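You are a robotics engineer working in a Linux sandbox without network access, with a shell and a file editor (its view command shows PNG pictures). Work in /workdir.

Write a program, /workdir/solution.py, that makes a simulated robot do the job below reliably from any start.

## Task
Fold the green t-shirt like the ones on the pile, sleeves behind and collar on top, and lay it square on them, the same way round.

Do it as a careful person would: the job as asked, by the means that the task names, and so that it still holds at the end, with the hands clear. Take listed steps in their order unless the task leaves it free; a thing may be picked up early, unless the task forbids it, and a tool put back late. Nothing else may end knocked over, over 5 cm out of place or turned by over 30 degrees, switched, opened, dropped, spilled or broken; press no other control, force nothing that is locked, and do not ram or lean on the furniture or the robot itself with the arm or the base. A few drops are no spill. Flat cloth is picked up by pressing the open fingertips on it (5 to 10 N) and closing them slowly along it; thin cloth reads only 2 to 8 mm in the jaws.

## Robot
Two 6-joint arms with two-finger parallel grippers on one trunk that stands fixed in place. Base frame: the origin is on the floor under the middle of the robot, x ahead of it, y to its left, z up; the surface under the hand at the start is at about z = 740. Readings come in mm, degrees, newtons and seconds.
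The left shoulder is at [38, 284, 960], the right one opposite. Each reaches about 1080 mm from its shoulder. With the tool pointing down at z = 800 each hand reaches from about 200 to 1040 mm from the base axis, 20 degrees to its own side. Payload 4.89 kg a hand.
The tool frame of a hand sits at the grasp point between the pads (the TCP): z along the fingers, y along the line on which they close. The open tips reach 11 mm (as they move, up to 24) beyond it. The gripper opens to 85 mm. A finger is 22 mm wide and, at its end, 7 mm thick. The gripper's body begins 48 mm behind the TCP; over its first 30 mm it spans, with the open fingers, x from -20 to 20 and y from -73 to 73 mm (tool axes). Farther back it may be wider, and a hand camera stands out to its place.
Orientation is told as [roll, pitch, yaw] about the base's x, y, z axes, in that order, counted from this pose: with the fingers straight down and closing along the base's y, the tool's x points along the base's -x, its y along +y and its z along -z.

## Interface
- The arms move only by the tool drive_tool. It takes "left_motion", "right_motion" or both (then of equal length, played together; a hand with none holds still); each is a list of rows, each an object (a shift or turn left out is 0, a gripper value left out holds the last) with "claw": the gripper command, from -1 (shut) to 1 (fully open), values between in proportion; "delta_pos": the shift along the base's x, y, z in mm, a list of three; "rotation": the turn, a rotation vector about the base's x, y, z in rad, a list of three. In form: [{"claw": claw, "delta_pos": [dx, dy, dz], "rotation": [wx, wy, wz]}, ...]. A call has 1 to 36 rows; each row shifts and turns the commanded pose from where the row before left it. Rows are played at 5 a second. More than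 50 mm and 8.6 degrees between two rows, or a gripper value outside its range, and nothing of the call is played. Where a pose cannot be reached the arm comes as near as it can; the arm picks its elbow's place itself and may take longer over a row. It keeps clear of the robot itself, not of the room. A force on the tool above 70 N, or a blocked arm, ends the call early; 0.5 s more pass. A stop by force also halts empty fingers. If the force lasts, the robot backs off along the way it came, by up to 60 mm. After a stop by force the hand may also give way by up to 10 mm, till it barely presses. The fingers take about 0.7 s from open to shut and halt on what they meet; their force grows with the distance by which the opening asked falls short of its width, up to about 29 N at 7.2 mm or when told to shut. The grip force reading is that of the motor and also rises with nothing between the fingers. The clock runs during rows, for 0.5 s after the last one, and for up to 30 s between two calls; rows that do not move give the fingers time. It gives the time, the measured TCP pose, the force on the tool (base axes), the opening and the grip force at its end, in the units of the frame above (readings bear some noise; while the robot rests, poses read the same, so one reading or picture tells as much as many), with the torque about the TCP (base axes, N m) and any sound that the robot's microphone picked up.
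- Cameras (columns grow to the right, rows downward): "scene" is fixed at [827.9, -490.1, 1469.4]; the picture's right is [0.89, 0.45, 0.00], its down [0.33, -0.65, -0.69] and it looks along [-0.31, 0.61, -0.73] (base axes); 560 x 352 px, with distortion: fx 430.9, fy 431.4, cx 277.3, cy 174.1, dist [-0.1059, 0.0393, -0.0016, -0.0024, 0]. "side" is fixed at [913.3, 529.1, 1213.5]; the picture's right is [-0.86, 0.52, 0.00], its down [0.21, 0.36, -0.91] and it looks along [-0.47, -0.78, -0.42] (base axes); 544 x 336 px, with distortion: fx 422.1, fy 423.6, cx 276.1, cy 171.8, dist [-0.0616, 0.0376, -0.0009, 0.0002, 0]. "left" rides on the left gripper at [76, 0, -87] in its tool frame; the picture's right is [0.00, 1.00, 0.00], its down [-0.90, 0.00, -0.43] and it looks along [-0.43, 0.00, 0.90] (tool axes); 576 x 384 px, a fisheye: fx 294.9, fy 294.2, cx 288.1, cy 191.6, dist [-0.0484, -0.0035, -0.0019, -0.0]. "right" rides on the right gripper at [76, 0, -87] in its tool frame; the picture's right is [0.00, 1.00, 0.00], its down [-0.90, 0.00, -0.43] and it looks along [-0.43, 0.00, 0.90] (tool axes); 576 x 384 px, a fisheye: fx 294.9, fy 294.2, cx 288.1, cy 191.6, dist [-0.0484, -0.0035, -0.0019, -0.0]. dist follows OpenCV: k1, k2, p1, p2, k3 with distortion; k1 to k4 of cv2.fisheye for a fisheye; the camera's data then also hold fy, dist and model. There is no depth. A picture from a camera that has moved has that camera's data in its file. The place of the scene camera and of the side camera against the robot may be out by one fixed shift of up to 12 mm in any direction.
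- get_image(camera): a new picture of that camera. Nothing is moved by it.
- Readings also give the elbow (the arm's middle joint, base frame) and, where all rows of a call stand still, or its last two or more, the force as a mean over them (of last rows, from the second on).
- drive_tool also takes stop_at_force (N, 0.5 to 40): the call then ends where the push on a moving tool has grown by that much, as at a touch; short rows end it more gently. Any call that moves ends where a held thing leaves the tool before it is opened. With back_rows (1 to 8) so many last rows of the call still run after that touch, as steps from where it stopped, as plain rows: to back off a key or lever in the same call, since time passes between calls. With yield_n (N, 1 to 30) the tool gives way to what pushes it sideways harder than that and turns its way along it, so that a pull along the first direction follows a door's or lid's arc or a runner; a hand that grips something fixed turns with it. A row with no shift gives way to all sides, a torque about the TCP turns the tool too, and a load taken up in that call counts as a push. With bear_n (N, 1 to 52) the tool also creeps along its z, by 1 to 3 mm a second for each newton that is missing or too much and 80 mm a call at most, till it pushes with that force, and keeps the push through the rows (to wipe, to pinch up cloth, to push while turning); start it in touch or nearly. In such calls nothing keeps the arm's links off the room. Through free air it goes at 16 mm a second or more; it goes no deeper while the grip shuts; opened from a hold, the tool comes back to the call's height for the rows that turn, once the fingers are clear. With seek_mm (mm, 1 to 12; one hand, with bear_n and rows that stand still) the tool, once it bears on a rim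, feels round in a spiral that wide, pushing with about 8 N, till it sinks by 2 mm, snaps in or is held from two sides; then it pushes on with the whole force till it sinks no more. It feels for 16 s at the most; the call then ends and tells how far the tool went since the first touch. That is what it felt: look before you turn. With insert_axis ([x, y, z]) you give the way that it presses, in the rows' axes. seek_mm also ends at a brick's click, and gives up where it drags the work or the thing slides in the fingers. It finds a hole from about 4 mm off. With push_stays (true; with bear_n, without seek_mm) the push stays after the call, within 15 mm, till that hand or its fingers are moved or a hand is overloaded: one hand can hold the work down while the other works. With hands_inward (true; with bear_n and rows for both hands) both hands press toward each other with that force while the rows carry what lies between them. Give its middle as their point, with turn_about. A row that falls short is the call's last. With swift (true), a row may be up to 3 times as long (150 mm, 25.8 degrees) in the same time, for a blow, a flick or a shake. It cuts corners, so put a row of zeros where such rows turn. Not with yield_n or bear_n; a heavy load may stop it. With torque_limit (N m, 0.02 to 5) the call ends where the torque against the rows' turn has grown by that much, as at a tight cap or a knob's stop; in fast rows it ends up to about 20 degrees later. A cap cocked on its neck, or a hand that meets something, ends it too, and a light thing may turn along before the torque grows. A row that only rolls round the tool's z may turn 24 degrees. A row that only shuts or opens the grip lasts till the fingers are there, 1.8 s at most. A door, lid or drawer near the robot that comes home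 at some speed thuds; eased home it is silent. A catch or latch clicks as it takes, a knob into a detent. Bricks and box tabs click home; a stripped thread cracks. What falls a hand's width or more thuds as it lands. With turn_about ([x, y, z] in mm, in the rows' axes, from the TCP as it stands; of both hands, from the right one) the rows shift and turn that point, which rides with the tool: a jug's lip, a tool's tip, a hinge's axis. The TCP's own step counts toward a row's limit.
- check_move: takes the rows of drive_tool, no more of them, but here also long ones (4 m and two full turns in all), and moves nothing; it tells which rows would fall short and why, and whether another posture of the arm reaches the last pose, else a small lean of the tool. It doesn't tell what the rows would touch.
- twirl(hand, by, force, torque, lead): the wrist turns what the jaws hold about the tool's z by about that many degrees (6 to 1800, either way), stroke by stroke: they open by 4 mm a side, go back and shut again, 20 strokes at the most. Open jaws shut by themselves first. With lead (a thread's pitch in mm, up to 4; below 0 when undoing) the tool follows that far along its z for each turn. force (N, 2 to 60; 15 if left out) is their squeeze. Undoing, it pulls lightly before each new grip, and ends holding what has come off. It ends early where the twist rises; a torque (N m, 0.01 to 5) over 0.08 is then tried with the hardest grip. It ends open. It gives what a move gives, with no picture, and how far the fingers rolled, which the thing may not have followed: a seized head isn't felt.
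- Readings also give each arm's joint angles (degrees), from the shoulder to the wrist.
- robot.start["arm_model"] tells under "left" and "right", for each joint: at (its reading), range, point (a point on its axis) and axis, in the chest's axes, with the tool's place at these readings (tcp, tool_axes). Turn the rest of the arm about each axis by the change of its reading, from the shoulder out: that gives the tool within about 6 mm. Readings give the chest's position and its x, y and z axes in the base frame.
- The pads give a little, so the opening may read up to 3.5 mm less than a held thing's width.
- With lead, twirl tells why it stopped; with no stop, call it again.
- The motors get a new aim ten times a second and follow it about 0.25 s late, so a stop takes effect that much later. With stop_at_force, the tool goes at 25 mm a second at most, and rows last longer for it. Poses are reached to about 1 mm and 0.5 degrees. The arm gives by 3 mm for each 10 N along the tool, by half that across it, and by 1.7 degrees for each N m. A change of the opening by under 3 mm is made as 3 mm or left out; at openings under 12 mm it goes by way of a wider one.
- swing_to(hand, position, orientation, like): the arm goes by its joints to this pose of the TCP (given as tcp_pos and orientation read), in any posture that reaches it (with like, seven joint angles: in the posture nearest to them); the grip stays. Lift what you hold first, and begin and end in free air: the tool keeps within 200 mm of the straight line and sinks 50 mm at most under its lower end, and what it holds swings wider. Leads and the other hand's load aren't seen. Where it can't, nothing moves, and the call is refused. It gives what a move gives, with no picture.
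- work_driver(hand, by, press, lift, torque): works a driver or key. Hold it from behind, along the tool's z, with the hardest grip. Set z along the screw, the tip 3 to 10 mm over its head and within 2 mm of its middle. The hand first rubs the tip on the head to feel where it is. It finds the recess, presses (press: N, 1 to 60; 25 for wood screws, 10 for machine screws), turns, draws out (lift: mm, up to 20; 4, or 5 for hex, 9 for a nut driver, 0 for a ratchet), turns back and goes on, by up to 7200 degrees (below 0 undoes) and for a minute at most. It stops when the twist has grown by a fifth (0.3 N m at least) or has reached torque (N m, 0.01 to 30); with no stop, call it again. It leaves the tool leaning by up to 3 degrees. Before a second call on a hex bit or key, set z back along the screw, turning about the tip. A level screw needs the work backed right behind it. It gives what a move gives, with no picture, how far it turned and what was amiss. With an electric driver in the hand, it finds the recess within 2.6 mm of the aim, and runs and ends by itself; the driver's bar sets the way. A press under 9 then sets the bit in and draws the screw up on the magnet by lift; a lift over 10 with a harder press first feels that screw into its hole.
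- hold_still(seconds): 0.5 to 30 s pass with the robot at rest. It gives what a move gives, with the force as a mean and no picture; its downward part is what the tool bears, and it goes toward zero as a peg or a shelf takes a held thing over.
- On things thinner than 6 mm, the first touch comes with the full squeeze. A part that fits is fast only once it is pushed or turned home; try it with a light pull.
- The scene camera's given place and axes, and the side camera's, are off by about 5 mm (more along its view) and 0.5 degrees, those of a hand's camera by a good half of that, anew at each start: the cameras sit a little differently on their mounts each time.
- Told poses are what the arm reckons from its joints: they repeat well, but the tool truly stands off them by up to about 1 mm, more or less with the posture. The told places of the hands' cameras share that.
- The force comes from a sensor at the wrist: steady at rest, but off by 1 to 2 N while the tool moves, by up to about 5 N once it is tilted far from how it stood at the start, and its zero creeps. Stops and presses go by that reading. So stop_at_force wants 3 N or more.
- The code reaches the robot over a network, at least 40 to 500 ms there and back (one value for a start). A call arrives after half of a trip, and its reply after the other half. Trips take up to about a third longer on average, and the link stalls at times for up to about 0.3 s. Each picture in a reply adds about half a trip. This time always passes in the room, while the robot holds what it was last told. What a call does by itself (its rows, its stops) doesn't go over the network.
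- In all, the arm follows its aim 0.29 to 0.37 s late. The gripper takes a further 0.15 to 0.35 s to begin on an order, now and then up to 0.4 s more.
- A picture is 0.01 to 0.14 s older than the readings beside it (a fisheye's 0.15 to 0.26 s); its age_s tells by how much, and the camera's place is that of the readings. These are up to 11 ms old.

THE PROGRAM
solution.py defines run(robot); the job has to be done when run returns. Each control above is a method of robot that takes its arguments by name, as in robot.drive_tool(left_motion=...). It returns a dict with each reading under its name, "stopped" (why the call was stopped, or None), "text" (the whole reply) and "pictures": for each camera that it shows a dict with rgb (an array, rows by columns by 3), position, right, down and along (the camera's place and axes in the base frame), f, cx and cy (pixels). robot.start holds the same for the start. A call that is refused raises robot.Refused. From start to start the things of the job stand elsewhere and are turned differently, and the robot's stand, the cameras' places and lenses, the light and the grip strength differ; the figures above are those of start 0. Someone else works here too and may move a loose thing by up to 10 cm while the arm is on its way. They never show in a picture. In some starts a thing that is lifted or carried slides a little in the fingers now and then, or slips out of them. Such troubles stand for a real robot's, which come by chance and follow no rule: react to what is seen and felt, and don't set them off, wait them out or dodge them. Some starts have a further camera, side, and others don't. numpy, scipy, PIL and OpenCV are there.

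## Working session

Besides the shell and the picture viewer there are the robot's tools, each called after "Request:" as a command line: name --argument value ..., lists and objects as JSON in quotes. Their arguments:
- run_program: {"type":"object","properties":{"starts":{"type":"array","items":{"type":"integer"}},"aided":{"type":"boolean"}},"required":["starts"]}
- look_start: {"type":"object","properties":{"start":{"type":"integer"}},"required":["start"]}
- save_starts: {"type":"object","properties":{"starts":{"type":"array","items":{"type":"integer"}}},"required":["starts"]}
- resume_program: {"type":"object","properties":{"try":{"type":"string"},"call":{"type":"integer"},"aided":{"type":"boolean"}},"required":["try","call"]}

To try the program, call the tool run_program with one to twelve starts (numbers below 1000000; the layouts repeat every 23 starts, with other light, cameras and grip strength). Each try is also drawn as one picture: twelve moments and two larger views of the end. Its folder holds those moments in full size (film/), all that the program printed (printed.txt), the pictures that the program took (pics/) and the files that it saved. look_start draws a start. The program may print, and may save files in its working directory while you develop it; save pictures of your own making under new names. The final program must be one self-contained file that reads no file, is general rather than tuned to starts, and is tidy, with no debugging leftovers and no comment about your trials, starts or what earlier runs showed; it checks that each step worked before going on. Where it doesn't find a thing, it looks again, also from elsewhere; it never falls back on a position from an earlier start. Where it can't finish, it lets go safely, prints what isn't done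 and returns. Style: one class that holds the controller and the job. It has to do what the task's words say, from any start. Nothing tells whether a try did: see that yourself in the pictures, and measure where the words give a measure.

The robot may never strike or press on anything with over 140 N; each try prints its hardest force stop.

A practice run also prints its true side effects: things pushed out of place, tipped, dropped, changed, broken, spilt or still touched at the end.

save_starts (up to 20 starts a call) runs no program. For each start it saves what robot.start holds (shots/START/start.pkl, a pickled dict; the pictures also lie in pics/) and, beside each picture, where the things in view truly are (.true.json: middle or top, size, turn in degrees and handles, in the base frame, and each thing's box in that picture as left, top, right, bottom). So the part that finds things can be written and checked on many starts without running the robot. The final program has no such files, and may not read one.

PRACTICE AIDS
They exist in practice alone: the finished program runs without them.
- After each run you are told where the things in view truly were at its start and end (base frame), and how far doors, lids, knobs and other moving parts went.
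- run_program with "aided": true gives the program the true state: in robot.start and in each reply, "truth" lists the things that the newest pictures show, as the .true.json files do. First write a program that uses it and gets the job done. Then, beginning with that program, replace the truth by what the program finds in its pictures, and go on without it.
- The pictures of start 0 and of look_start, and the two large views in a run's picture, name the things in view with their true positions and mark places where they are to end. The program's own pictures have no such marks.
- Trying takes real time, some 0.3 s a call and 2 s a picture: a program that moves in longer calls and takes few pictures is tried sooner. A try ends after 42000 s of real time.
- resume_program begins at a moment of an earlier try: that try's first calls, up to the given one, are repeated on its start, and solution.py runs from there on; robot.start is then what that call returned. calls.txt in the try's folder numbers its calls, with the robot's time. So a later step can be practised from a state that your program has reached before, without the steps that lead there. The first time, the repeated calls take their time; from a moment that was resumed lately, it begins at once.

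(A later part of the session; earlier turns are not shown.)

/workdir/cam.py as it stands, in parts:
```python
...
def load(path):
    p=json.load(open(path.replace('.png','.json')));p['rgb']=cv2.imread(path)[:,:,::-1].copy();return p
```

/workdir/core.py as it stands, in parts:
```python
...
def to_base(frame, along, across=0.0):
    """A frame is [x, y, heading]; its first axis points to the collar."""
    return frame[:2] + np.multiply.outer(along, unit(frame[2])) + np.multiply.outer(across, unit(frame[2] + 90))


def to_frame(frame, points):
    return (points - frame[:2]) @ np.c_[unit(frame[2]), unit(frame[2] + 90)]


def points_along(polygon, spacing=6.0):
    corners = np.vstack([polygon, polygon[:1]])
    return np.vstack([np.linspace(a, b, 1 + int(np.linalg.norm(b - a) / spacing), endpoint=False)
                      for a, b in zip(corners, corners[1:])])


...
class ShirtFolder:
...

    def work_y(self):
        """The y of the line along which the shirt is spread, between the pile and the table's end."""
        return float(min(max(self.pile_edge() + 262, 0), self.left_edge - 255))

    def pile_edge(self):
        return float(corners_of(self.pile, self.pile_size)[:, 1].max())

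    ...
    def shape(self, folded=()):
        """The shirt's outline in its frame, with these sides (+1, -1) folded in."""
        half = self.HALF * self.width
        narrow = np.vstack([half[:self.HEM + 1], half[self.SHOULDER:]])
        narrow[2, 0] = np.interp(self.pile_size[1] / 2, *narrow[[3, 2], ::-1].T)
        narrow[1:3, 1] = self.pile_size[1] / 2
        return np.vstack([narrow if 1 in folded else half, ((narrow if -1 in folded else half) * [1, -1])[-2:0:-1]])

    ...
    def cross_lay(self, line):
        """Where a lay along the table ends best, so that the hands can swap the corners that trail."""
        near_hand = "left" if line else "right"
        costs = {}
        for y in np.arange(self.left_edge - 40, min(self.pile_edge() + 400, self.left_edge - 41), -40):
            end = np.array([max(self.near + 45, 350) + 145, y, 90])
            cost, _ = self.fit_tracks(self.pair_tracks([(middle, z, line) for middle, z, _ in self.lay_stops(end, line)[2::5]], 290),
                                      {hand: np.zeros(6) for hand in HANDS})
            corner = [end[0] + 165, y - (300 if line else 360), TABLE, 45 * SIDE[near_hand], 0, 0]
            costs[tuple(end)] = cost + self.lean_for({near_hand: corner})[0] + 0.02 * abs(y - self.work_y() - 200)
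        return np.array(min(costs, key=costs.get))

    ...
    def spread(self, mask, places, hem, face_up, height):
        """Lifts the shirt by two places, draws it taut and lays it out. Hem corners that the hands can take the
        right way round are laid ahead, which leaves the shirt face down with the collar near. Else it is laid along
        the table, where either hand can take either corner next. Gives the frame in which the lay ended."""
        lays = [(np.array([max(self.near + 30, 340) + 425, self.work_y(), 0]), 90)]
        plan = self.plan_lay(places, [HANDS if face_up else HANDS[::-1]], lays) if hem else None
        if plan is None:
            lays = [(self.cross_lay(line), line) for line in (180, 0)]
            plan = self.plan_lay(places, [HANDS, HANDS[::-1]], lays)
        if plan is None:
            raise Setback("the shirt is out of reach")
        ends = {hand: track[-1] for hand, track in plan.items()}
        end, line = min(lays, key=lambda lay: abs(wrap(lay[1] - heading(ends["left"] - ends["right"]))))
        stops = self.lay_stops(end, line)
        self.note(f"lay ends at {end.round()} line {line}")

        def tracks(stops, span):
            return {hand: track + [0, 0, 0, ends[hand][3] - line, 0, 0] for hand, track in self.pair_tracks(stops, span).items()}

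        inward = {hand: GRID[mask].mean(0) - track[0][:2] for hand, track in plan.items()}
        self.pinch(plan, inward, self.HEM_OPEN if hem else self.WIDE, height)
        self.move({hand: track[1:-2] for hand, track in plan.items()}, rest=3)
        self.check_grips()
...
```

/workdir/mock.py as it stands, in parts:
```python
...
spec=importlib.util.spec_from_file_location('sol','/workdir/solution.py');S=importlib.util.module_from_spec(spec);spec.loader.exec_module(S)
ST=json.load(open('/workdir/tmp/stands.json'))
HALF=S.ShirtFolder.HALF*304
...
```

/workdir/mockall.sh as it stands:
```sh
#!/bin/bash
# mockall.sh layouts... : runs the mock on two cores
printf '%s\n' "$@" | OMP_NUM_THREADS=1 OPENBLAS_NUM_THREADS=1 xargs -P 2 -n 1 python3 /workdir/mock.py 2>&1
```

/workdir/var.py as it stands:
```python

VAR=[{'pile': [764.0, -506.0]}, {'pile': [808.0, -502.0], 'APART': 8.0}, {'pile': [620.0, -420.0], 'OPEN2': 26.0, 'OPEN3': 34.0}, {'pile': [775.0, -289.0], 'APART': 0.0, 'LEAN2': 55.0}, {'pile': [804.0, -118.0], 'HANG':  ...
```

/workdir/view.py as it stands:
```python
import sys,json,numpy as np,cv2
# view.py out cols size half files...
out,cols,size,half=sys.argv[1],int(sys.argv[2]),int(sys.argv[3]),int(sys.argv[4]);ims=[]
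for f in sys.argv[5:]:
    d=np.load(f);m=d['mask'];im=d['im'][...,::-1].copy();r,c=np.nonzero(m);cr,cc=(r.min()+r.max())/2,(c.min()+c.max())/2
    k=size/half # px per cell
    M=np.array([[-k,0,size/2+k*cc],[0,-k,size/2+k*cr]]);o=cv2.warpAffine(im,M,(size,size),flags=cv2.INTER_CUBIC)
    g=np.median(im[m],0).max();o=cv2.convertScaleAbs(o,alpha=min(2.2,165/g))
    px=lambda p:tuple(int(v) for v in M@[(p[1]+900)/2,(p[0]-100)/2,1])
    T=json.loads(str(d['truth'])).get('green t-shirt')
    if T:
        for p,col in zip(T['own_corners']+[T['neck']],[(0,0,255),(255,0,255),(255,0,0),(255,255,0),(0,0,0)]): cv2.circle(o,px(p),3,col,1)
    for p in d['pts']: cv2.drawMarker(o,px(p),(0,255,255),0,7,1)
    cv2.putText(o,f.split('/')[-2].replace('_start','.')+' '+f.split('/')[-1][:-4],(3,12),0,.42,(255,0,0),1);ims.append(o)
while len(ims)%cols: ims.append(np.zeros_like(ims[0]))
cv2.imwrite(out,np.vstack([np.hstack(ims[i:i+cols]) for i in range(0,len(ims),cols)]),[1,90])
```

```bash
cd /workdir; python3 - <<'E'
import json
ST=json.load(open('/workdir/tmp/stands.json'))
a=dict();b=dict(HANG=True);c=dict(HANG=True,EDGE=180);d=dict(HANG=True,EDGE=180,FLIP=True);e=dict(HANG=True,EDGE=0,FLIP=True,INSET3=24.,OPEN3=44.);f=dict(ONE=True)
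V={2:{**a},6:{**f,'APART':8.},0:{**a,'OPEN2':26.,'OPEN3':34.},9:{**a,'APART':0.},3:{**d,'OPEN3':34.},17:{**b,'APART':8.,'OPEN2':26.},4:d,21:{**a,'LEAN2':55.},11:e,1:{**c,'END2':16.,'SIDE2':16.},20:e,14:{**f,'LEAN2':55.,'OPEN3':34.}}
open('/workdir/var.py','w').write('\nVAR='+repr([{'pile':ST[str(k)]['pile'],**v} for k,v in V.items()])+'\n')
E
cat core.py dev.py var.py > solution.py; ./mockall.sh 6 3 21 9f; grep -hE "carry short" tmp/mock/{6,3,21}/log.txt | cut -c1-200; cp solution.py tmp/sol_007.py
```

```text
   !! room 4 [936. 196. 846.  -0.   0.  40.] [631. 264. 846.  -0.  -9.   8.]
EXC the pile is out of reach
RESULT 3 stage 4 t 138 calls 49 room 4 slack 0 cpu 21
RESULT 6 stage 6 t 165 calls 58 room 23 slack 0 cpu 27
RESULT 21 stage 6 t 170 calls 58 room 18 slack 13 cpu 23
RESULT 9f stage 6 t 178 calls 61 room 7 slack -8 cpu 23
[139s w26] carry short 0 ends {'right': [841.0, -571.0, 802.0, 26.0, 0.0, 0.0]}
[138s w22] carry short 0 ends {'right': [635.0, -386.0, 802.0, 6.0, 0.0, 0.0], 'left': [475.0, -403.0, 802.0, 6.0, -22.0, 0.0]}
```

```bash
cd /workdir; python3 - <<'E'
s=open('core.py').read()
a=s.index('    def work_y(self):');b=s.index('    def pile_edge')
s=s[:a]+'''    def work_place(self):
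        """Where the hem is to lie when the shirt is spread, collar near, between the pile and the table's end."""
        hem = np.array([max(self.near + 25, 340) + 1.44 * self.width, min(0, self.left_edge - 255), 180])
        while hem[1] < self.left_edge - 255:
            outline = to_frame(self.pile, to_base(hem, *points_along(self.shape()).T))
            if (np.abs(outline) - self.pile_size / 2).max(1).min() > 45 and hem[1] > self.pile_edge():
                break
            hem[1] += 5
        return hem[:2]

'''+s[b:]
s=s.replace("abs(y - self.work_y() - 200)","abs(y - self.work_place()[1] - 200)")
s=s.replace("np.array([max(self.near + 30, 340) + 425, self.work_y(), 0])","np.r_[self.work_place() - [15, 0], 0]")
open('core.py','w').write(s)
E
cat core.py dev.py var.py > solution.py; ./mockall.sh 3 20 9 1 21 2; for n in 3 20 9 1 21 2; do grep -hE "lay ends|carry short|SETB" tmp/mock/$n/log.txt | cut -d']' -f2- | tr '\n' ' ' | sed 's/\.0//g; s/lay ends at//g; s/  */ /g'; echo; done;  grep -h pinched tmp/mock/{3,20}/log.txt | cut -d']' -f2- | sed 's/3 mm at//g; s/  */ /g'; cp solution.py tmp/sol_007.py
```

```text
RESULT 20 stage 6 t 183 calls 64 room 23 slack 1 cpu 21
RESULT 3 stage 6 t 174 calls 61 room 12 slack 0 cpu 23
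RESULT 1 stage 6 t 172 calls 58 room 23 slack 1 cpu 19
RESULT 9 stage 6 t 179 calls 61 room 16 slack 2 cpu 22
RESULT 21 stage 6 t 170 calls 58 room 18 slack 12 cpu 20
RESULT 2 stage 6 t 179 calls 61 room 18 slack 1 cpu 20
 [686. 404. 90.] line 0 [946. 215. 0.] line 90 carry short 20 ends {'left': [681, -55, 802, -83, 0, 0], 'right': [697, -185, 802, 97, 0, 0]} 
 [495. 548. 90.] line 0 [764. 345. 0.] line 90 carry short 0 ends {'right': [682, -24, 802, 105, 0, 0], 'left': [649, 103, 802, -75, 0, 0]} 
 [638. 396. 90.] line 0 [896. 55. 0.] line 90 carry short 40 ends {'right': [844, -308, 802, 30, 0, 0], 'left': [703, -390, 802, 30, -23, 23]} 
 [590. 232. 90.] line 180 [850. 70. 0.] line 90 carry short 0 ends {'right': [478, -349, 802, 76, 0, 0], 'left': [510, -223, 802, -104, 0, 0]} 
 [495. 228. 90.] line 180 [765. 30. 0.] line 90 carry short 0 ends {'right': [635, -386, 802, 6, 0, 0], 'left': [475, -403, 802, 6, -22, 0]} 
 [638. 180. 90.] line 180 [897. 0. 0.] line 90 carry short 100 ends {'right': [763, -518, 802, -15, 0, 0], 'left': [608, -477, 802, -15, -32, 32]} 
 pinched [683. 325. 747. 122. 0. 0.], [804. 136. 747. 102. 6. -29.]
 pinched [549. 148. 747. -20. 0. 0.], [811. 54. 747. -20. 0. 0.]
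 pinched [934. 92. 747. -0. -10. 0.], [634. 25. 747. -0. 0. 0.]
 pinched [930. 337. 747. 0. 0. 0.], [636. 404. 747. 20. -38. -14.]
 pinched [919. 155. 747. 50. -26. -31.], [921. 285. 747. -90. 0. 0.]
 pinched [742. 283. 747. -90. 0. 0.], [742. 145. 747. 90. 0. 0.]
 pinched [507. 483. 747. 122. 0. 0.], [633. 289. 747. 122. 11. -17.]
 pinched [359. 292. 747. -20. 0. 0.], [619. 196. 747. -20. 0. 0.]
 pinched [750. 223. 747. -0. 0. 0.], [454. 157. 747. -0. 0. 0.]
 pinched [452. 533. 747. 0. 0. 0.]
 pinched [748. 467. 747. 0. 0. 0.]
 pinched [739. 272. 747. 90. -0. -30.], [739. 416. 747. -90. 0. 0.]
 pinched [405. 275. 747. 90. 0. 0.], [404. 414. 747. -90. 0. 0.]
```

Request:
run_program --starts '[46,47,48,49,50,52,55,57,60,63,66,67]' --aided true

```text
start 46: the program ran to its end; ended at 206 s after 120 calls; force stops 0; side effects: none; picture: runs/007_start46/film.png
truly, at the start (base frame, mm): green t-shirt middle [764.0, -17.0, 766.0], its own corners (two of the hem, then the upper outer ends) [[783.0, -16.0, 741.0], [728.0, 22.0, 741.0], [693.0, 45.0, 745.0], [855.0, -56.0, 741.0]], the middle of its top edge [715.0, 87.0, 741.0], 24% lying open; folded red t-shirt middle [620.0, -420.0, 771.0], turned -83.0 degrees; folded blue t-shirt middle [632.0, -411.0, 750.0], turned -86.0 degrees
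truly, at the end (base frame, mm): green t-shirt middle [567.0, -403.0, 784.0], its own corners (two of the hem, then the upper outer ends) [[601.0, -302.0, 752.0], [654.0, -391.0, 792.0], [621.0, -384.0, 800.0], [490.0, -322.0, 754.0]], the middle of its top edge [694.0, -408.0, 784.0], 31% lying open; folded red t-shirt middle [627.0, -437.0, 771.0], turned -67.0 degrees; folded blue t-shirt middle [631.0, -415.0, 750.0], turned -81.0 degrees
truly, parts that move: white cake box lid flap turns from 90 (shut) to 0 (open) degrees: 0 at the start, 0 to 0 on the way, 0 at the end; white cake box left lid wing turns from 90 (shut) to 0 (open) degrees: 0 at the start, 0 to 0 on the way, 0 at the end; white cake box lid turns from 90 (shut) to 0 (open) degrees: 0 at the start, 0 to 0 on the way, 0 at the end; white cake box right lid wing turns from 90 (shut) to 0 (open) degrees: 0 at the start, 0 to 0 on the way, 0 at the end

start 47: the program ran to its end; ended at 196 s after 116 calls; force stops 0; side effects: none; picture: runs/007_start47/film.png
truly, at the start (base frame, mm): green t-shirt middle [687.0, -9.0, 766.0], its own corners (two of the hem, then the upper outer ends) [[703.0, -21.0, 741.0], [686.0, 44.0, 741.0], [675.0, 85.0, 745.0], [730.0, -98.0, 741.0]], the middle of its top edge [719.0, 101.0, 741.0], 24% lying open; folded red t-shirt middle [582.0, -309.0, 771.0], turned -104.0 degrees; folded blue t-shirt middle [591.0, -310.0, 750.0], turned -107.0 degrees
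truly, at the end (base frame, mm): green t-shirt middle [563.0, -310.0, 797.0], its own corners (two of the hem, then the upper outer ends) [[661.0, -313.0, 792.0], [627.0, -367.0, 800.0], [504.0, -373.0, 792.0], [577.0, -286.0, 790.0]], the middle of its top edge [654.0, -356.0, 787.0], 26% lying open; folded red t-shirt middle [582.0, -309.0, 771.0], turned -104.0 degrees; folded blue t-shirt middle [591.0, -310.0, 750.0], turned -107.0 degrees
truly, parts that move: white cake box lid flap turns from 90 (shut) to 0 (open) degrees: 0 at the start, 0 to 0 on the way, 0 at the end

start 48: the program ran to its end; ended at 192 s after 122 calls; force stops 0; side effects: none; picture: runs/007_start48/film.png
truly, at the start (base frame, mm): green t-shirt middle [771.0, -96.0, 766.0], its own corners (two of the hem, then the upper outer ends) [[790.0, -100.0, 741.0], [748.0, -48.0, 741.0], [721.0, -15.0, 745.0], [847.0, -159.0, 741.0]], the middle of its top edge [755.0, 18.0, 741.0], 24% lying open
truly, at the end (base frame, mm): green t-shirt middle [706.0, -450.0, 776.0], its own corners (two of the hem, then the upper outer ends) [[754.0, -340.0, 764.0], [768.0, -389.0, 762.0], [766.0, -485.0, 789.0], [647.0, -371.0, 763.0]], the middle of its top edge [830.0, -517.0, 783.0], 33% lying open; folded red t-shirt middle [779.0, -528.0, 771.0], turned -85.0 degrees; folded blue t-shirt middle [780.0, -517.0, 750.0], turned -103.0 degrees
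truly, parts that move: white cake box lid flap turns from 90 (shut) to 0 (open) degrees: 0 at the start, 0 to 0 on the way, 0 at the end; white cake box right lid wing turns from 90 (shut) to 0 (open) degrees: 0 at the start, 0 to 0 on the way, 0 at the end; white cake box lid turns from 90 (shut) to 0 (open) degrees: 0 at the start, 0 to 0 on the way, 0 at the end; white cake box left lid wing turns from 90 (shut) to 0 (open) degrees: 0 at the start, 0 to 0 on the way, 0 at the end

start 49: the program ran to its end; ended at 223 s after 141 calls; force stops 0; side effects: tee is still touched; picture: runs/007_start49/film.png
truly, at the start (base frame, mm): green t-shirt middle [758.0, 242.0, 766.0], its own corners (two of the hem, then the upper outer ends) [[775.0, 236.0, 741.0], [740.0, 293.0, 741.0], [718.0, 328.0, 745.0], [825.0, 170.0, 741.0]], the middle of its top edge [755.0, 357.0, 741.0], 24% lying open; folded red t-shirt middle [804.0, -118.0, 771.0], turned -83.0 degrees; folded blue t-shirt middle [816.0, -109.0, 750.0], turned -86.0 degrees
truly, at the end (base frame, mm): green t-shirt middle [626.0, 176.0, 762.0], its own corners (two of the hem, then the upper outer ends) [[525.0, 212.0, 753.0], [508.0, 133.0, 749.0], [649.0, 79.0, 783.0], [622.0, 248.0, 751.0]], the middle of its top edge [524.0, 184.0, 742.0], 26% lying open; folded red t-shirt middle [804.0, -118.0, 771.0], turned -83.0 degrees; folded blue t-shirt middle [816.0, -109.0, 750.0], turned -86.0 degrees
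truly, parts that move: white cake box lid flap turns from 90 (shut) to 0 (open) degrees: 0 at the start, 0 to 0 on the way, 0 at the end; white cake box right lid wing turns from 90 (shut) to 0 (open) degrees: 0 at the start, 0 to 0 on the way, 0 at the end; white cake box lid turns from 90 (shut) to 0 (open) degrees: 0 at the start, 0 to 0 on the way, 0 at the end
EXC a move ended early (stopped in row 4 (left hand): the held thing left the tool; the commanded pose i

start 50: the program ran to its end; ended at 186 s after 116 calls; force stops 0; side effects: none; picture: runs/007_start50/film.png
truly, at the start (base frame, mm): green t-shirt middle [498.0, 143.0, 766.0], its own corners (two of the hem, then the upper outer ends) [[516.0, 140.0, 741.0], [473.0, 191.0, 741.0], [446.0, 223.0, 745.0], [575.0, 82.0, 741.0]], the middle of its top edge [478.0, 257.0, 741.0], 24% lying open; folded red t-shirt middle [490.0, -348.0, 771.0], turned -96.0 degrees; folded blue t-shirt middle [500.0, -351.0, 750.0], turned -99.0 degrees
truly, at the end (base frame, mm): green t-shirt middle [469.0, -340.0, 798.0], its own corners (two of the hem, then the upper outer ends) [[527.0, -298.0, 812.0], [531.0, -420.0, 796.0], [505.0, -431.0, 807.0], [486.0, -323.0, 793.0]], the middle of its top edge [567.0, -345.0, 783.0], 25% lying open; folded red t-shirt middle [490.0, -348.0, 771.0], turned -96.0 degrees; folded blue t-shirt middle [500.0, -351.0, 750.0], turned -99.0 degrees
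truly, parts that move: white cake box lid flap turns from 90 (shut) to 0 (open) degrees: 0 at the start, 0 to 0 on the way, 0 at the end; white cake box lid turns from 90 (shut) to 0 (open) degrees: 0 at the start, 0 to 0 on the way, 0 at the end; white cake box right lid wing turns from 90 (shut) to 0 (open) degrees: 0 at the start, 0 to 0 on the way, 0 at the end; white cake box left lid wing turns from 90 (shut) to 0 (open) degrees: 0 at the start, 0 to 0 on the way, 0 at the end; white cake box back wall turns from 90 (shut) to 0 (open) degrees: -0 at the start, -0 to -0 on the way, -0 at the end

start 52: the program ran to its end; ended at 177 s after 114 calls; force stops 0; side effects: none; picture: runs/007_start52/film.png
truly, at the start (base frame, mm): green t-shirt middle [737.0, -37.0, 766.0], its own corners (two of the hem, then the upper outer ends) [[754.0, -45.0, 741.0], [722.0, 14.0, 741.0], [701.0, 51.0, 745.0], [801.0, -113.0, 741.0]], the middle of its top edge [740.0, 78.0, 741.0], 24% lying open
truly, at the end (base frame, mm): green t-shirt middle [811.0, -495.0, 794.0], its own corners (two of the hem, then the upper outer ends) [[872.0, -419.0, 790.0], [899.0, -495.0, 790.0], [823.0, -452.0, 808.0], [790.0, -440.0, 799.0]], the middle of its top edge [916.0, -457.0, 779.0], 26% lying open; folded red t-shirt middle [824.0, -540.0, 771.0], turned -62.0 degrees; folded blue t-shirt middle [819.0, -507.0, 750.0], turned -67.0 degrees
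truly, parts that move: white cake box lid flap turns from 90 (shut) to 0 (open) degrees: 0 at the start, 0 to 0 on the way, 0 at the end; white cake box right lid wing turns from 90 (shut) to 0 (open) degrees: 0 at the start, 0 to 0 on the way, 0 at the end; white cake box lid turns from 90 (shut) to 0 (open) degrees: 0 at the start, 0 to 0 on the way, 0 at the end; white cake box left lid wing turns from 90 (shut) to 0 (open) degrees: 0 at the start, 0 to 0 on the way, 0 at the end; white cake box right back ear turns from 90 (shut) to 0 (open) degrees: 0 at the start, 0 to 0 on the way, 0 at the end; white cake box back wall turns from 90 (shut) to 0 (open) degrees: -0 at the start, -0 to -0 on the way, -0 at the end

start 55: the program ran to its end; ended at 189 s after 121 calls; force stops 0; side effects: none; picture: runs/007_start55/film.png
truly, at the start (base frame, mm): green t-shirt middle [761.0, 63.0, 766.0], its own corners (two of the hem, then the upper outer ends) [[780.0, 65.0, 741.0], [726.0, 103.0, 741.0], [691.0, 127.0, 745.0], [852.0, 23.0, 741.0]], the middle of its top edge [714.0, 168.0, 741.0], 24% lying open; folded red t-shirt middle [775.0, -289.0, 771.0], turned -60.0 degrees; folded blue t-shirt middle [781.0, -284.0, 750.0], turned -62.0 degrees
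truly, at the end (base frame, mm): green t-shirt middle [755.0, -302.0, 795.0], its own corners (two of the hem, then the upper outer ends) [[829.0, -196.0, 790.0], [860.0, -268.0, 795.0], [783.0, -313.0, 789.0], [673.0, -298.0, 810.0]], the middle of its top edge [838.0, -251.0, 788.0], 27% lying open; folded red t-shirt middle [793.0, -304.0, 771.0], turned -46.0 degrees; folded blue t-shirt middle [786.0, -291.0, 750.0], turned -58.0 degrees
truly, parts that move: white cake box lid flap turns from 90 (shut) to 0 (open) degrees: 0 at the start, 0 to 0 on the way, 0 at the end; white cake box lid turns from 90 (shut) to 0 (open) degrees: 0 at the start, 0 to 0 on the way, 0 at the end; white cake box right lid wing turns from 90 (shut) to 0 (open) degrees: 0 at the start, 0 to 0 on the way, 0 at the end; white cake box left lid wing turns from 90 (shut) to 0 (open) degrees: 0 at the start, 0 to 0 on the way, 0 at the end

start 57: the program ran to its end; ended at 197 s after 116 calls; force stops 0; side effects: none; picture: runs/007_start57/film.png
truly, at the start (base frame, mm): green t-shirt middle [512.0, 104.0, 766.0], its own corners (two of the hem, then the upper outer ends) [[531.0, 104.0, 741.0], [478.0, 145.0, 741.0], [444.0, 170.0, 745.0], [601.0, 61.0, 741.0]], the middle of its top edge [468.0, 210.0, 741.0], 24% lying open; folded red t-shirt middle [373.0, -338.0, 771.0], turned -103.0 degrees; folded blue t-shirt middle [383.0, -339.0, 750.0], turned -106.0 degrees
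truly, at the end (base frame, mm): green t-shirt middle [352.0, -262.0, 779.0], its own corners (two of the hem, then the upper outer ends) [[440.0, -290.0, 821.0], [451.0, -407.0, 811.0], [341.0, -189.0, 756.0], [345.0, -210.0, 762.0]], the middle of its top edge [297.0, -119.0, 742.0], 39% lying open; folded red t-shirt middle [374.0, -338.0, 771.0], turned -103.0 degrees; folded blue t-shirt middle [383.0, -339.0, 750.0], turned -105.0 degrees
truly, parts that move: white cake box lid flap turns from 90 (shut) to 0 (open) degrees: 0 at the start, 0 to 0 on the way, 0 at the end; white cake box left lid wing turns from 90 (shut) to 0 (open) degrees: 0 at the start, 0 to 0 on the way, 0 at the end; white cake box lid turns from 90 (shut) to 0 (open) degrees: 0 at the start, 0 to 0 on the way, 0 at the end; white cake box right lid wing turns from 90 (shut) to 0 (open) degrees: 0 at the start, 0 to 0 on the way, 0 at the end; white cake box back wall turns from 90 (shut) to 0 (open) degrees: -0 at the start, -0 to -0 on the way, -0 at the end; white cake box right back ear turns from 90 (shut) to 0 (open) degrees: 0 at the start, 0 to 0 on the way, 0 at the end

start 60: the program ran to its end; ended at 198 s after 115 calls; force stops 0; side effects: none; picture: runs/007_start60/film.png
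truly, at the start (base frame, mm): green t-shirt middle [499.0, -75.0, 766.0], its own corners (two of the hem, then the upper outer ends) [[514.0, -86.0, 741.0], [497.0, -22.0, 741.0], [485.0, 19.0, 745.0], [543.0, -164.0, 741.0]], the middle of its top edge [529.0, 36.0, 741.0], 24% lying open; folded red t-shirt middle [473.0, -546.0, 771.0], turned -67.0 degrees; folded blue t-shirt middle [481.0, -539.0, 750.0], turned -69.0 degrees
truly, at the end (base frame, mm): green t-shirt middle [479.0, -538.0, 789.0], its own corners (two of the hem, then the upper outer ends) [[568.0, -471.0, 771.0], [583.0, -578.0, 793.0], [488.0, -495.0, 796.0], [467.0, -488.0, 772.0]], the middle of its top edge [575.0, -520.0, 786.0], 24% lying open; folded blue t-shirt middle [481.0, -541.0, 750.0], turned -69.0 degrees; folded red t-shirt middle [507.0, -618.0, 771.0], turned -44.0 degrees; white cake box lid flap middle [457.0, -759.0, 741.0], turned to 0.0 degrees (shut 90.0, open 0.0)
truly, parts that move: white cake box lid flap turns from 90 (shut) to 0 (open) degrees: 0 at the start, 0 to 0 on the way, 0 at the end; white cake box lid turns from 90 (shut) to 0 (open) degrees: 0 at the start, 0 to 0 on the way, 0 at the end; white cake box left lid wing turns from 90 (shut) to 0 (open) degrees: 0 at the start, 0 to 0 on the way, 0 at the end; white cake box right lid wing turns from 90 (shut) to 0 (open) degrees: 0 at the start, 0 to 0 on the way, 0 at the end; white cake box back wall turns from 90 (shut) to 0 (open) degrees: -0 at the start, -0 to -0 on the way, -0 at the end; white cake box right back ear turns from 90 (shut) to 0 (open) degrees: 0 at the start, 0 to 0 on the way, 0 at the end; white cake box left back ear turns from 90 (shut) to 0 (open) degrees: 0 at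 the start, 0 to 0 on the way, 0 at the end

start 63: the program ran to its end; ended at 121 s after 83 calls; force stops 0; side effects: tee is still touched; picture: runs/007_start63/film.png
truly, at the start (base frame, mm): green t-shirt middle [615.0, -71.0, 766.0], its own corners (two of the hem, then the upper outer ends) [[632.0, -77.0, 741.0], [597.0, -20.0, 741.0], [575.0, 15.0, 745.0], [682.0, -143.0, 741.0]], the middle of its top edge [612.0, 44.0, 741.0], 24% lying open; folded red t-shirt middle [494.0, -376.0, 771.0], turned -65.0 degrees; folded blue t-shirt middle [501.0, -370.0, 750.0], turned -68.0 degrees
truly, at the end (base frame, mm): green t-shirt middle [560.0, 0.0, 748.0], its own corners (two of the hem, then the upper outer ends) [[779.0, 56.0, 771.0], [789.0, -25.0, 757.0], [480.0, -27.0, 749.0], [467.0, 45.0, 758.0]], the middle of its top edge [365.0, -24.0, 742.0], 51% lying open; folded blue t-shirt middle [501.0, -370.0, 750.0], turned -68.0 degrees; folded red t-shirt middle [494.0, -376.0, 771.0], turned -65.0 degrees
truly, parts that move: white cake box lid flap turns from 90 (shut) to 0 (open) degrees: 0 at the start, 0 to 0 on the way, 0 at the end
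EXC a hand has no cloth in it

start 66: the program ran to its end; ended at 219 s after 116 calls; force stops 0; side effects: none; picture: runs/007_start66/film.png
truly, at the start (base frame, mm): green t-shirt middle [583.0, 400.0, 766.0], its own corners (two of the hem, then the upper outer ends) [[599.0, 388.0, 741.0], [582.0, 453.0, 741.0], [571.0, 494.0, 745.0], [626.0, 310.0, 741.0]], the middle of its top edge [615.0, 510.0, 741.0], 24% lying open; folded red t-shirt middle [590.0, 20.0, 771.0], turned -75.0 degrees; folded blue t-shirt middle [599.0, 33.0, 750.0], turned -78.0 degrees
truly, at the end (base frame, mm): green t-shirt middle [506.0, 100.0, 773.0], its own corners (two of the hem, then the upper outer ends) [[664.0, 107.0, 787.0], [581.0, -44.0, 788.0], [488.0, 130.0, 758.0], [441.0, 169.0, 768.0]], the middle of its top edge [413.0, 232.0, 742.0], 40% lying open; folded red t-shirt middle [590.0, 20.0, 771.0], turned -75.0 degrees; folded blue t-shirt middle [599.0, 33.0, 750.0], turned -78.0 degrees
truly, parts that move: white cake box lid flap turns from 90 (shut) to 0 (open) degrees: 0 at the start, 0 to 0 on the way, 0 at the end; white cake box lid turns from 90 (shut) to 0 (open) degrees: 0 at the start, 0 to 0 on the way, 0 at the end; white cake box left lid wing turns from 90 (shut) to 0 (open) degrees: 0 at the start, 0 to 0 on the way, 0 at the end; white cake box right lid wing turns from 90 (shut) to 0 (open) degrees: 0 at the start, 0 to 0 on the way, 0 at the end

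start 67: the program ran to its end; ended at 198 s after 117 calls; force stops 0; side effects: none; picture: runs/007_start67/film.png
truly, at the start (base frame, mm): green t-shirt middle [517.0, -80.0, 766.0], its own corners (two of the hem, then the upper outer ends) [[534.0, -88.0, 741.0], [502.0, -29.0, 741.0], [482.0, 8.0, 745.0], [580.0, -156.0, 741.0]], the middle of its top edge [521.0, 35.0, 741.0], 24% lying open; folded red t-shirt middle [547.0, -320.0, 771.0], turned -84.0 degrees; folded blue t-shirt middle [558.0, -312.0, 750.0], turned -87.0 degrees
truly, at the end (base frame, mm): green t-shirt middle [514.0, -298.0, 790.0], its own corners (two of the hem, then the upper outer ends) [[568.0, -192.0, 753.0], [630.0, -288.0, 795.0], [518.0, -336.0, 796.0], [472.0, -222.0, 766.0]], the middle of its top edge [625.0, -307.0, 797.0], 30% lying open; folded red t-shirt middle [549.0, -333.0, 771.0], turned -77.0 degrees; folded blue t-shirt middle [558.0, -313.0, 750.0], turned -85.0 degrees
truly, parts that move: white cake box lid flap turns from 90 (shut) to 0 (open) degrees: 0 at the start, 0 to 0 on the way, 0 at the end; white cake box right lid wing turns from 90 (shut) to 0 (open) degrees: 0 at the start, 0 to 0 on the way, 0 at the end; white cake box lid turns from 90 (shut) to 0 (open) degrees: 0 at the start, 0 to 0 on the way, 0 at the end
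```

```bash
cd /workdir; for d in runs/007_*; do echo "== ${d##*start}: $(grep -E "^\[.*\{'pile" $d/log.txt | sed "s/.*\], *//; s/.*\]}//")"; grep -hE "fit |SETB|packet \[|final|Setback" $d/log.txt | cut -d']' -f2- | sed 's/  */ /g; s/\.//g' | tr '\n' '|' | cut -c1-520; echo; tail -1 $d/log.txt | cut -c1-16; done; python3 view.py tmp/a.jpg 6 240 190 $(for d in runs/007_*; do ls $d/v*_packet.npz $d/v*_done.npz 2>/dev/null | sort; done)
```

```text
== 46: 'OPEN2': 26.0, 'OPEN3': 34.0}
 fit [ 554 -273 67] mis [259 213 41] print 0 hem False| fit [699 -98 111] mis [ 5 6 56] print 0 hem True| fit [915 -2 181] mis [ 3 17 7] print 0 hem False| fit [917 5 181] mis [3 5 7]| fit [917 3 182] mis [11 2 6]| packet [835 -0 2] [210 189]| final off [-24 15] turn -283 size [267 195] extent [-141 -91] [ 91 144]|

[205s w4901] tru
== 47: 'HANG': True, 'EDGE': 180, 'END2': 16.0, 'SIDE2': 16.0}
 fit [354 -48 24] mis [263 218 51] print 0 hem False| fit [634 -93 110] mis [ 6 36 66] print 0 hem True| fit [859 56 178] mis [ 5 6 12] print 0 hem False| fit [856 56 177] mis [ 5 4 16]| fit [856 52 177] mis [ 9 2 17]| packet [781 57 0] [216 183]| final off [-7 -2] turn -18 size [213 188] extent [-114 -98] [100 91]|

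[195s w4936] tru
== 48: 
 fit [ 508 -311 54] mis [264 218 37] print 0 hem False| fit [694 -86 111] mis [ 5 30 68] print 0 hem True| fit [912 -12 180] mis [3 7 9] print 0 hem False| fit [910 -10 180] mis [3 4 7]| fit [909 -12 180] mis [6 2 5]| packet [828 -13 -1] [220 184]| final off [-39 24] turn -457 size [321 163] extent [-169 -91] [ 90 186]|

[191s w4745] tru
== 49: 'HANG': True, 'EDGE': 180, 'FLIP': True, 'OPEN3': 34.0}
 fit [463 74 46] mis [264 218 38] print 0 hem False| fit [674 109 77] mis [ 5 49 103] print 1992 hem True| fit [964 178 176] mis [ 3 55 10] print 0 hem False| fit [716 40 109] mis [ 6 15 23] print 0 hem True| fit [952 201 181] mis [2 9 9] print 0 hem False| fit [951 204 182] mis [4 8 7]| fit [951 210 184] mis [ 6 10 11]| packet [ 625 178 -183] [212 204]|})")|<run_path>Setback: a move ended early (stopped in row 4 (left hand): the held thing left the tool; the commanded pose is now the measured one)|

stopped in row 4
== 50: 'HANG': True, 'EDGE': 180, 'FLIP': True}
 fit [236 -68 56] mis [264 218 39] print 0 hem False| fit [537 -69 109] mis [ 6 27 63] print 0 hem True| fit [778 18 180] mis [ 1 5 15] print 0 hem False| fit [776 10 180] mis [ 2 10 15]| fit [783 6 180] mis [10 6 16]| packet [ 451 2 -180] [216 190]| final off [-10 6] turn 45 size [214 191] extent [-116 -93] [ 99 105]|

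[185s w4816] tru
== 52: 'ONE': True, 'APART': 8.0}
 fit [ 445 -225 49] mis [276 228 39] print 0 hem False| fit [ 739 -150 111] mis [ 5 4 71] print 0 hem True| fit [977 -1 181] mis [11 5 13] print 8 hem False| fit [976 -11 178] mis [15 6 7]| fit [972 -13 179] mis [7 4 7]| packet [897 -11 4] [203 188]| final off [18 3] turn -27 size [220 189] extent [-94 -94] [128 98]|

[176s w4376] tru
== 55: 'APART': 0.0}
 fit [ 494 -138 20] mis [261 230 68] print 0 hem False| fit [678 -1 109] mis [ 8 9 69] print 0 hem True| fit [903 50 179] mis [ 5 6 12] print 0 hem False| fit [908 54 181] mis [ 4 6 13]| fit [906 56 182] mis [13 2 11]| packet [814 52 5] [221 184]| final off [-8 4] turn 26 size [220 191] extent [-117 -92] [ 99 104]|

[188s w4690] tru
== 57: 'HANG': True, 'EDGE': 0, 'FLIP': True, 'INSET3': 24.0, 'OPEN3': 44.0}
 fit [ 292 -150 66] mis [264 218 40] print 0 hem False| fit [ 556 -129 111] mis [ 5 4 60] print 0 hem True| fit [774 11 182] mis [ 3 12 8] print 0 hem False| fit [773 9 181] mis [5 8 5]| fit [774 5 181] mis [7 2 6]| packet [ 449 -3 -178] [217 180]| final off [-21 59] turn -414 size [362 178] extent [-192 -89] [121 202]|

[195s w4920] tru
== 60: 'ONE': True, 'LEAN2': 55.0, 'OPEN3': 34.0}
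 fit [163 -50 339] mis [263 229 66] print 0 hem False| fit [ 550 -100 111] mis [ 8 5 68] print 0 hem True| fit [779 0 180] mis [ 4 11 9] print 0 hem False| fit [778 6 180] mis [ 3 3 10]| fit [779 6 181] mis [5 3 9]| packet [691 3 -1] [217 199]| final off [16 7] turn -163 size [217 188] extent [ -79 -105] [114 102]|

[196s w4808] tru
== 63: 'HANG': True, 'APART': 8.0, 'OPEN2': 26.0}
 fit [ 293 -160 359] mis [266 235 67] print 0 hem False| fit [548 -93 110] mis [ 4 21 67] print 0 hem True| fit [781 3 182] mis [4 6 7] print 0 hem False| fit [779 7 180] mis [13 5 14]| fit [786 10 182] mis [7 2 9]| raise Setback("a hand has no cloth in it")|<run_path>Setback: a hand has no cloth in it|

chest axes: [[1.
== 66: 'HANG': True, 'EDGE': 0, 'FLIP': True, 'INSET3': 24.0, 'OPEN3': 44.0}
 fit [252 419 339] mis [260 229 67] print 0 hem False| SETBACK a hand did not get where it was sent | None| fit [467 187 71] mis [ 5 20 98] print 2496 hem True| fit [784 341 183] mis [ 5 6 11] print 0 hem False| fit [790 341 182] mis [ 6 2 10]| fit [788 347 184] mis [ 7 21 25]| packet [ 472 321 -180] [214 181]| final off [-37 93] turn -505 size [348 189] extent [-182 -61] [ 95 248]|

[216s w5125] tru
== 67: 'LEAN2': 55.0}
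 fit [ 190 -136 353] mis [258 227 66] print 0 hem False| fit [549 -91 111] mis [ 5 5 64] print 0 hem True| fit [779 33 181] mis [5 8 6] print 0 hem False| fit [780 38 181] mis [4 2 8]| fit [781 42 182] mis [8 4 7]| packet [689 36 3] [215 192]| final off [-20 22] turn -36 size [232 217] extent [-134 -90] [ 93 154]|

[196s w4743] tru
```

View /workdir/tmp/a.jpg

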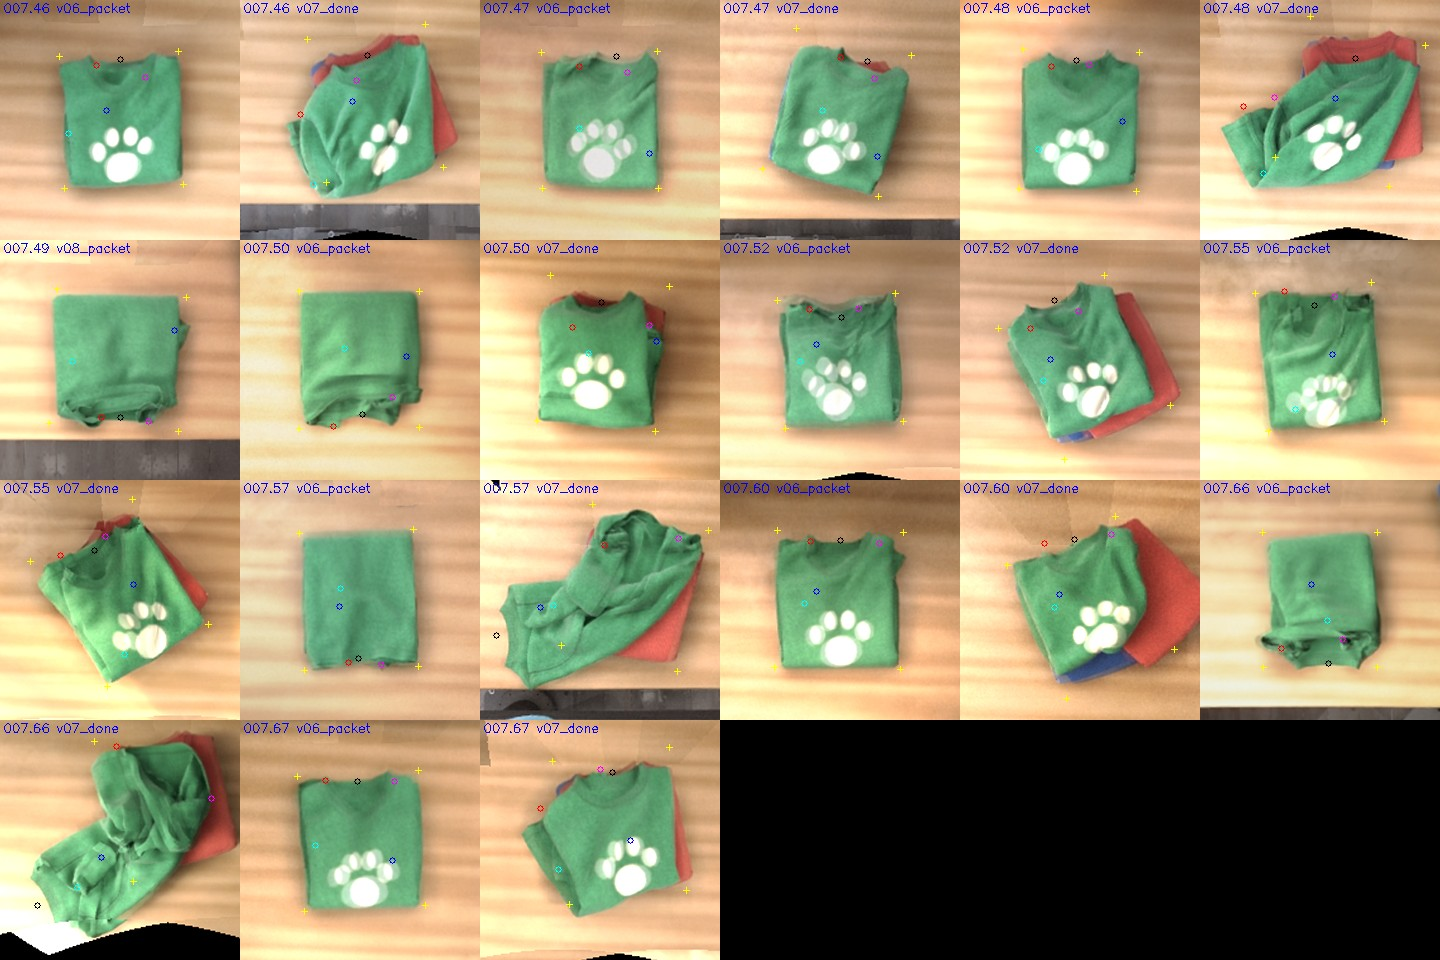

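```bash
cd /workdir
python3 view.py tmp/a.jpg 6 250 260 $(for n in 46 47 49 50 55 60 63 66; do ls runs/007_start$n/v*_u.npz | tail -1; ls runs/007_start$n/v*_side.npz; done)
```

```text
(no output)
```

View /workdir/tmp/a.jpg

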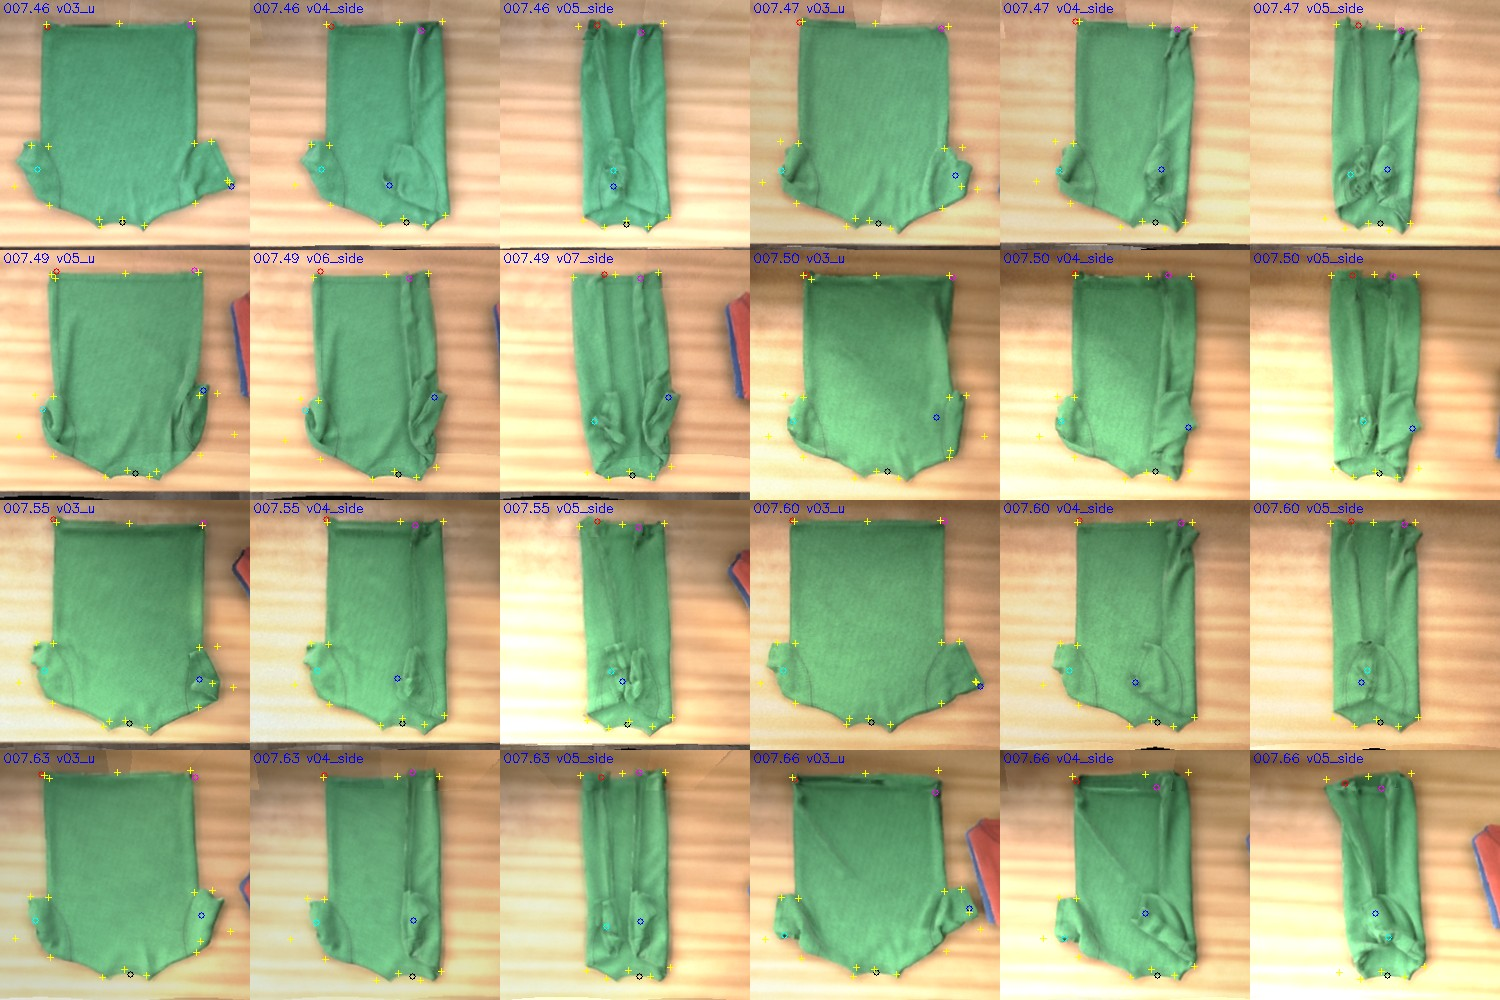

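```bash
cd /workdir; for n in 47 50; do ls runs/007_start$n/pics/*.png | tail -12 | xargs -n1 basename | tr '\n' ' '; echo; done; grep -E "pinched|gaps|carry" runs/007_start{47,50,63,49}/log.txt | cut -d/ -f2- | sed 's/  */ /g; s/.log.txt//; s/007_start//' | awk -F'[\\[s]' '$2>125' | cut -c1-170; tail -40 runs/007_start63/log.txt | grep -E "pinched|gaps|drift" | tail -4; tail -12 runs/007_start47/calls.txt | cut -c1-150
```

```text
116_scene.png 117_side.png 119_right.png 120_left.png 125_scene.png 126_side.png 128_scene.png 129_side.png 133_right.png 136_right.png 137_scene.png 138_side.png 
116_scene.png 117_side.png 119_left.png 120_right.png 125_scene.png 126_side.png 128_scene.png 129_side.png 133_right.png 136_right.png 137_scene.png 138_side.png 
47:[142s w3544] pinched 4.8 mm at [465. -2. 743. 86. -0. -0.], 5.5 mm at [491. 132. 745. -93. -0. 0.]
47:[147s w3829] gaps 2.9 4.4
47:[162s w4025] carry short 0 ends {'right': [469.0, -352.0, 793.0, 77.0, 0.0, 0.0], 'left': [500.0, -224.0, 793.0, -103.0, 0.0, 0.0]}
47:[173s w4257] pinched 6.8 mm at [706. -14. 748. 90. -0. -0.], 5.1 mm at [702. 124. 748. -90. 0. -0.]
47:[180s w4604] gaps 4.4 6.5
47:[184s w4802] gaps 4.4 6.5
50:[133s w3456] pinched 3.6 mm at [740. -65. 744. 91. -0. 0.], 5.7 mm at [755. 78. 744. -90. -0. -0.]
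50:[138s w3740] gaps 4.8 3.1
50:[151s w3934] carry short 0 ends {'left': [401.0, -270.0, 797.0, -95.0, 0.0, 0.0], 'right': [388.0, -407.0, 797.0, 85.0, 0.0, 0.0]}
50:[163s w4102] pinched 6.7 mm at [530. 71. 749. -90. -1. 0.], 7.6 mm at [530. -67. 747. 90. -0. -0.]
50:[169s w4394] gaps 6.7 7.1
50:[174s w4654] gaps 6.7 7.1
49:[128s w3346] pinched 5.2 mm at [843. 115. 742. 14. -0. 0.], 2.8 mm at [583. 44. 742. 14. -0. -0.]
49:[136s w3619] gaps 3.2 2.8
49:[142s w3870] gaps 3.2 2.8
49:[158s w4073] pinched 2.8 mm at [931. 68. 743. 1. -10. 0.], 3.2 mm at [628. 69. 743. 1. -0. -0.]
49:[161s w4171] gaps 2.4 3.2
49:[176s w4436] pinched 2.8 mm at [922. 331. 742. 2. -0. -0.], 4.8 mm at [628. 337. 745. 3. -20. -1.]
49:[178s w4583] gaps 2.8 4.3
49:[194s w4840] pinched 2.0 mm at [933. 146. 750. 54. -24. -33.], 6.9 mm at [924. 284. 744. -86. -1. 0.]
49:[199s w4962] gaps 6.0 2.0
49:[210s w5074] carry short 0 ends {'left': [695.0, -60.0, 797.0, -82.0, 0.0, 0.0], 'right': [716.0, -210.0, 797.0, 98.0, 0.0, 0.0]}
49:[222s w5194] pinched 6.4 mm at [713. 249. 748. -94. -0. 0.], 6.9 mm at [711. 98. 747. 87. -1. -0.]
[121s w3161] pinched 0.0 mm at [387. -64. 744.  92.   0.  -0.], 2.5 mm at [407.  69. 744. -88.  -0.  -0.]
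105 180.2 s get_image
106 184.3 s drive_tool
107 184.5 s get_image
108 184.8 s get_image
109 186.6 s drive_tool
110 188.2 s drive_tool
111 192.7 s drive_tool
112 192.9 s get_image
113 194.8 s drive_tool
114 195.0 s get_image
115 195.7 s get_image
116 195.9 s get_image
```

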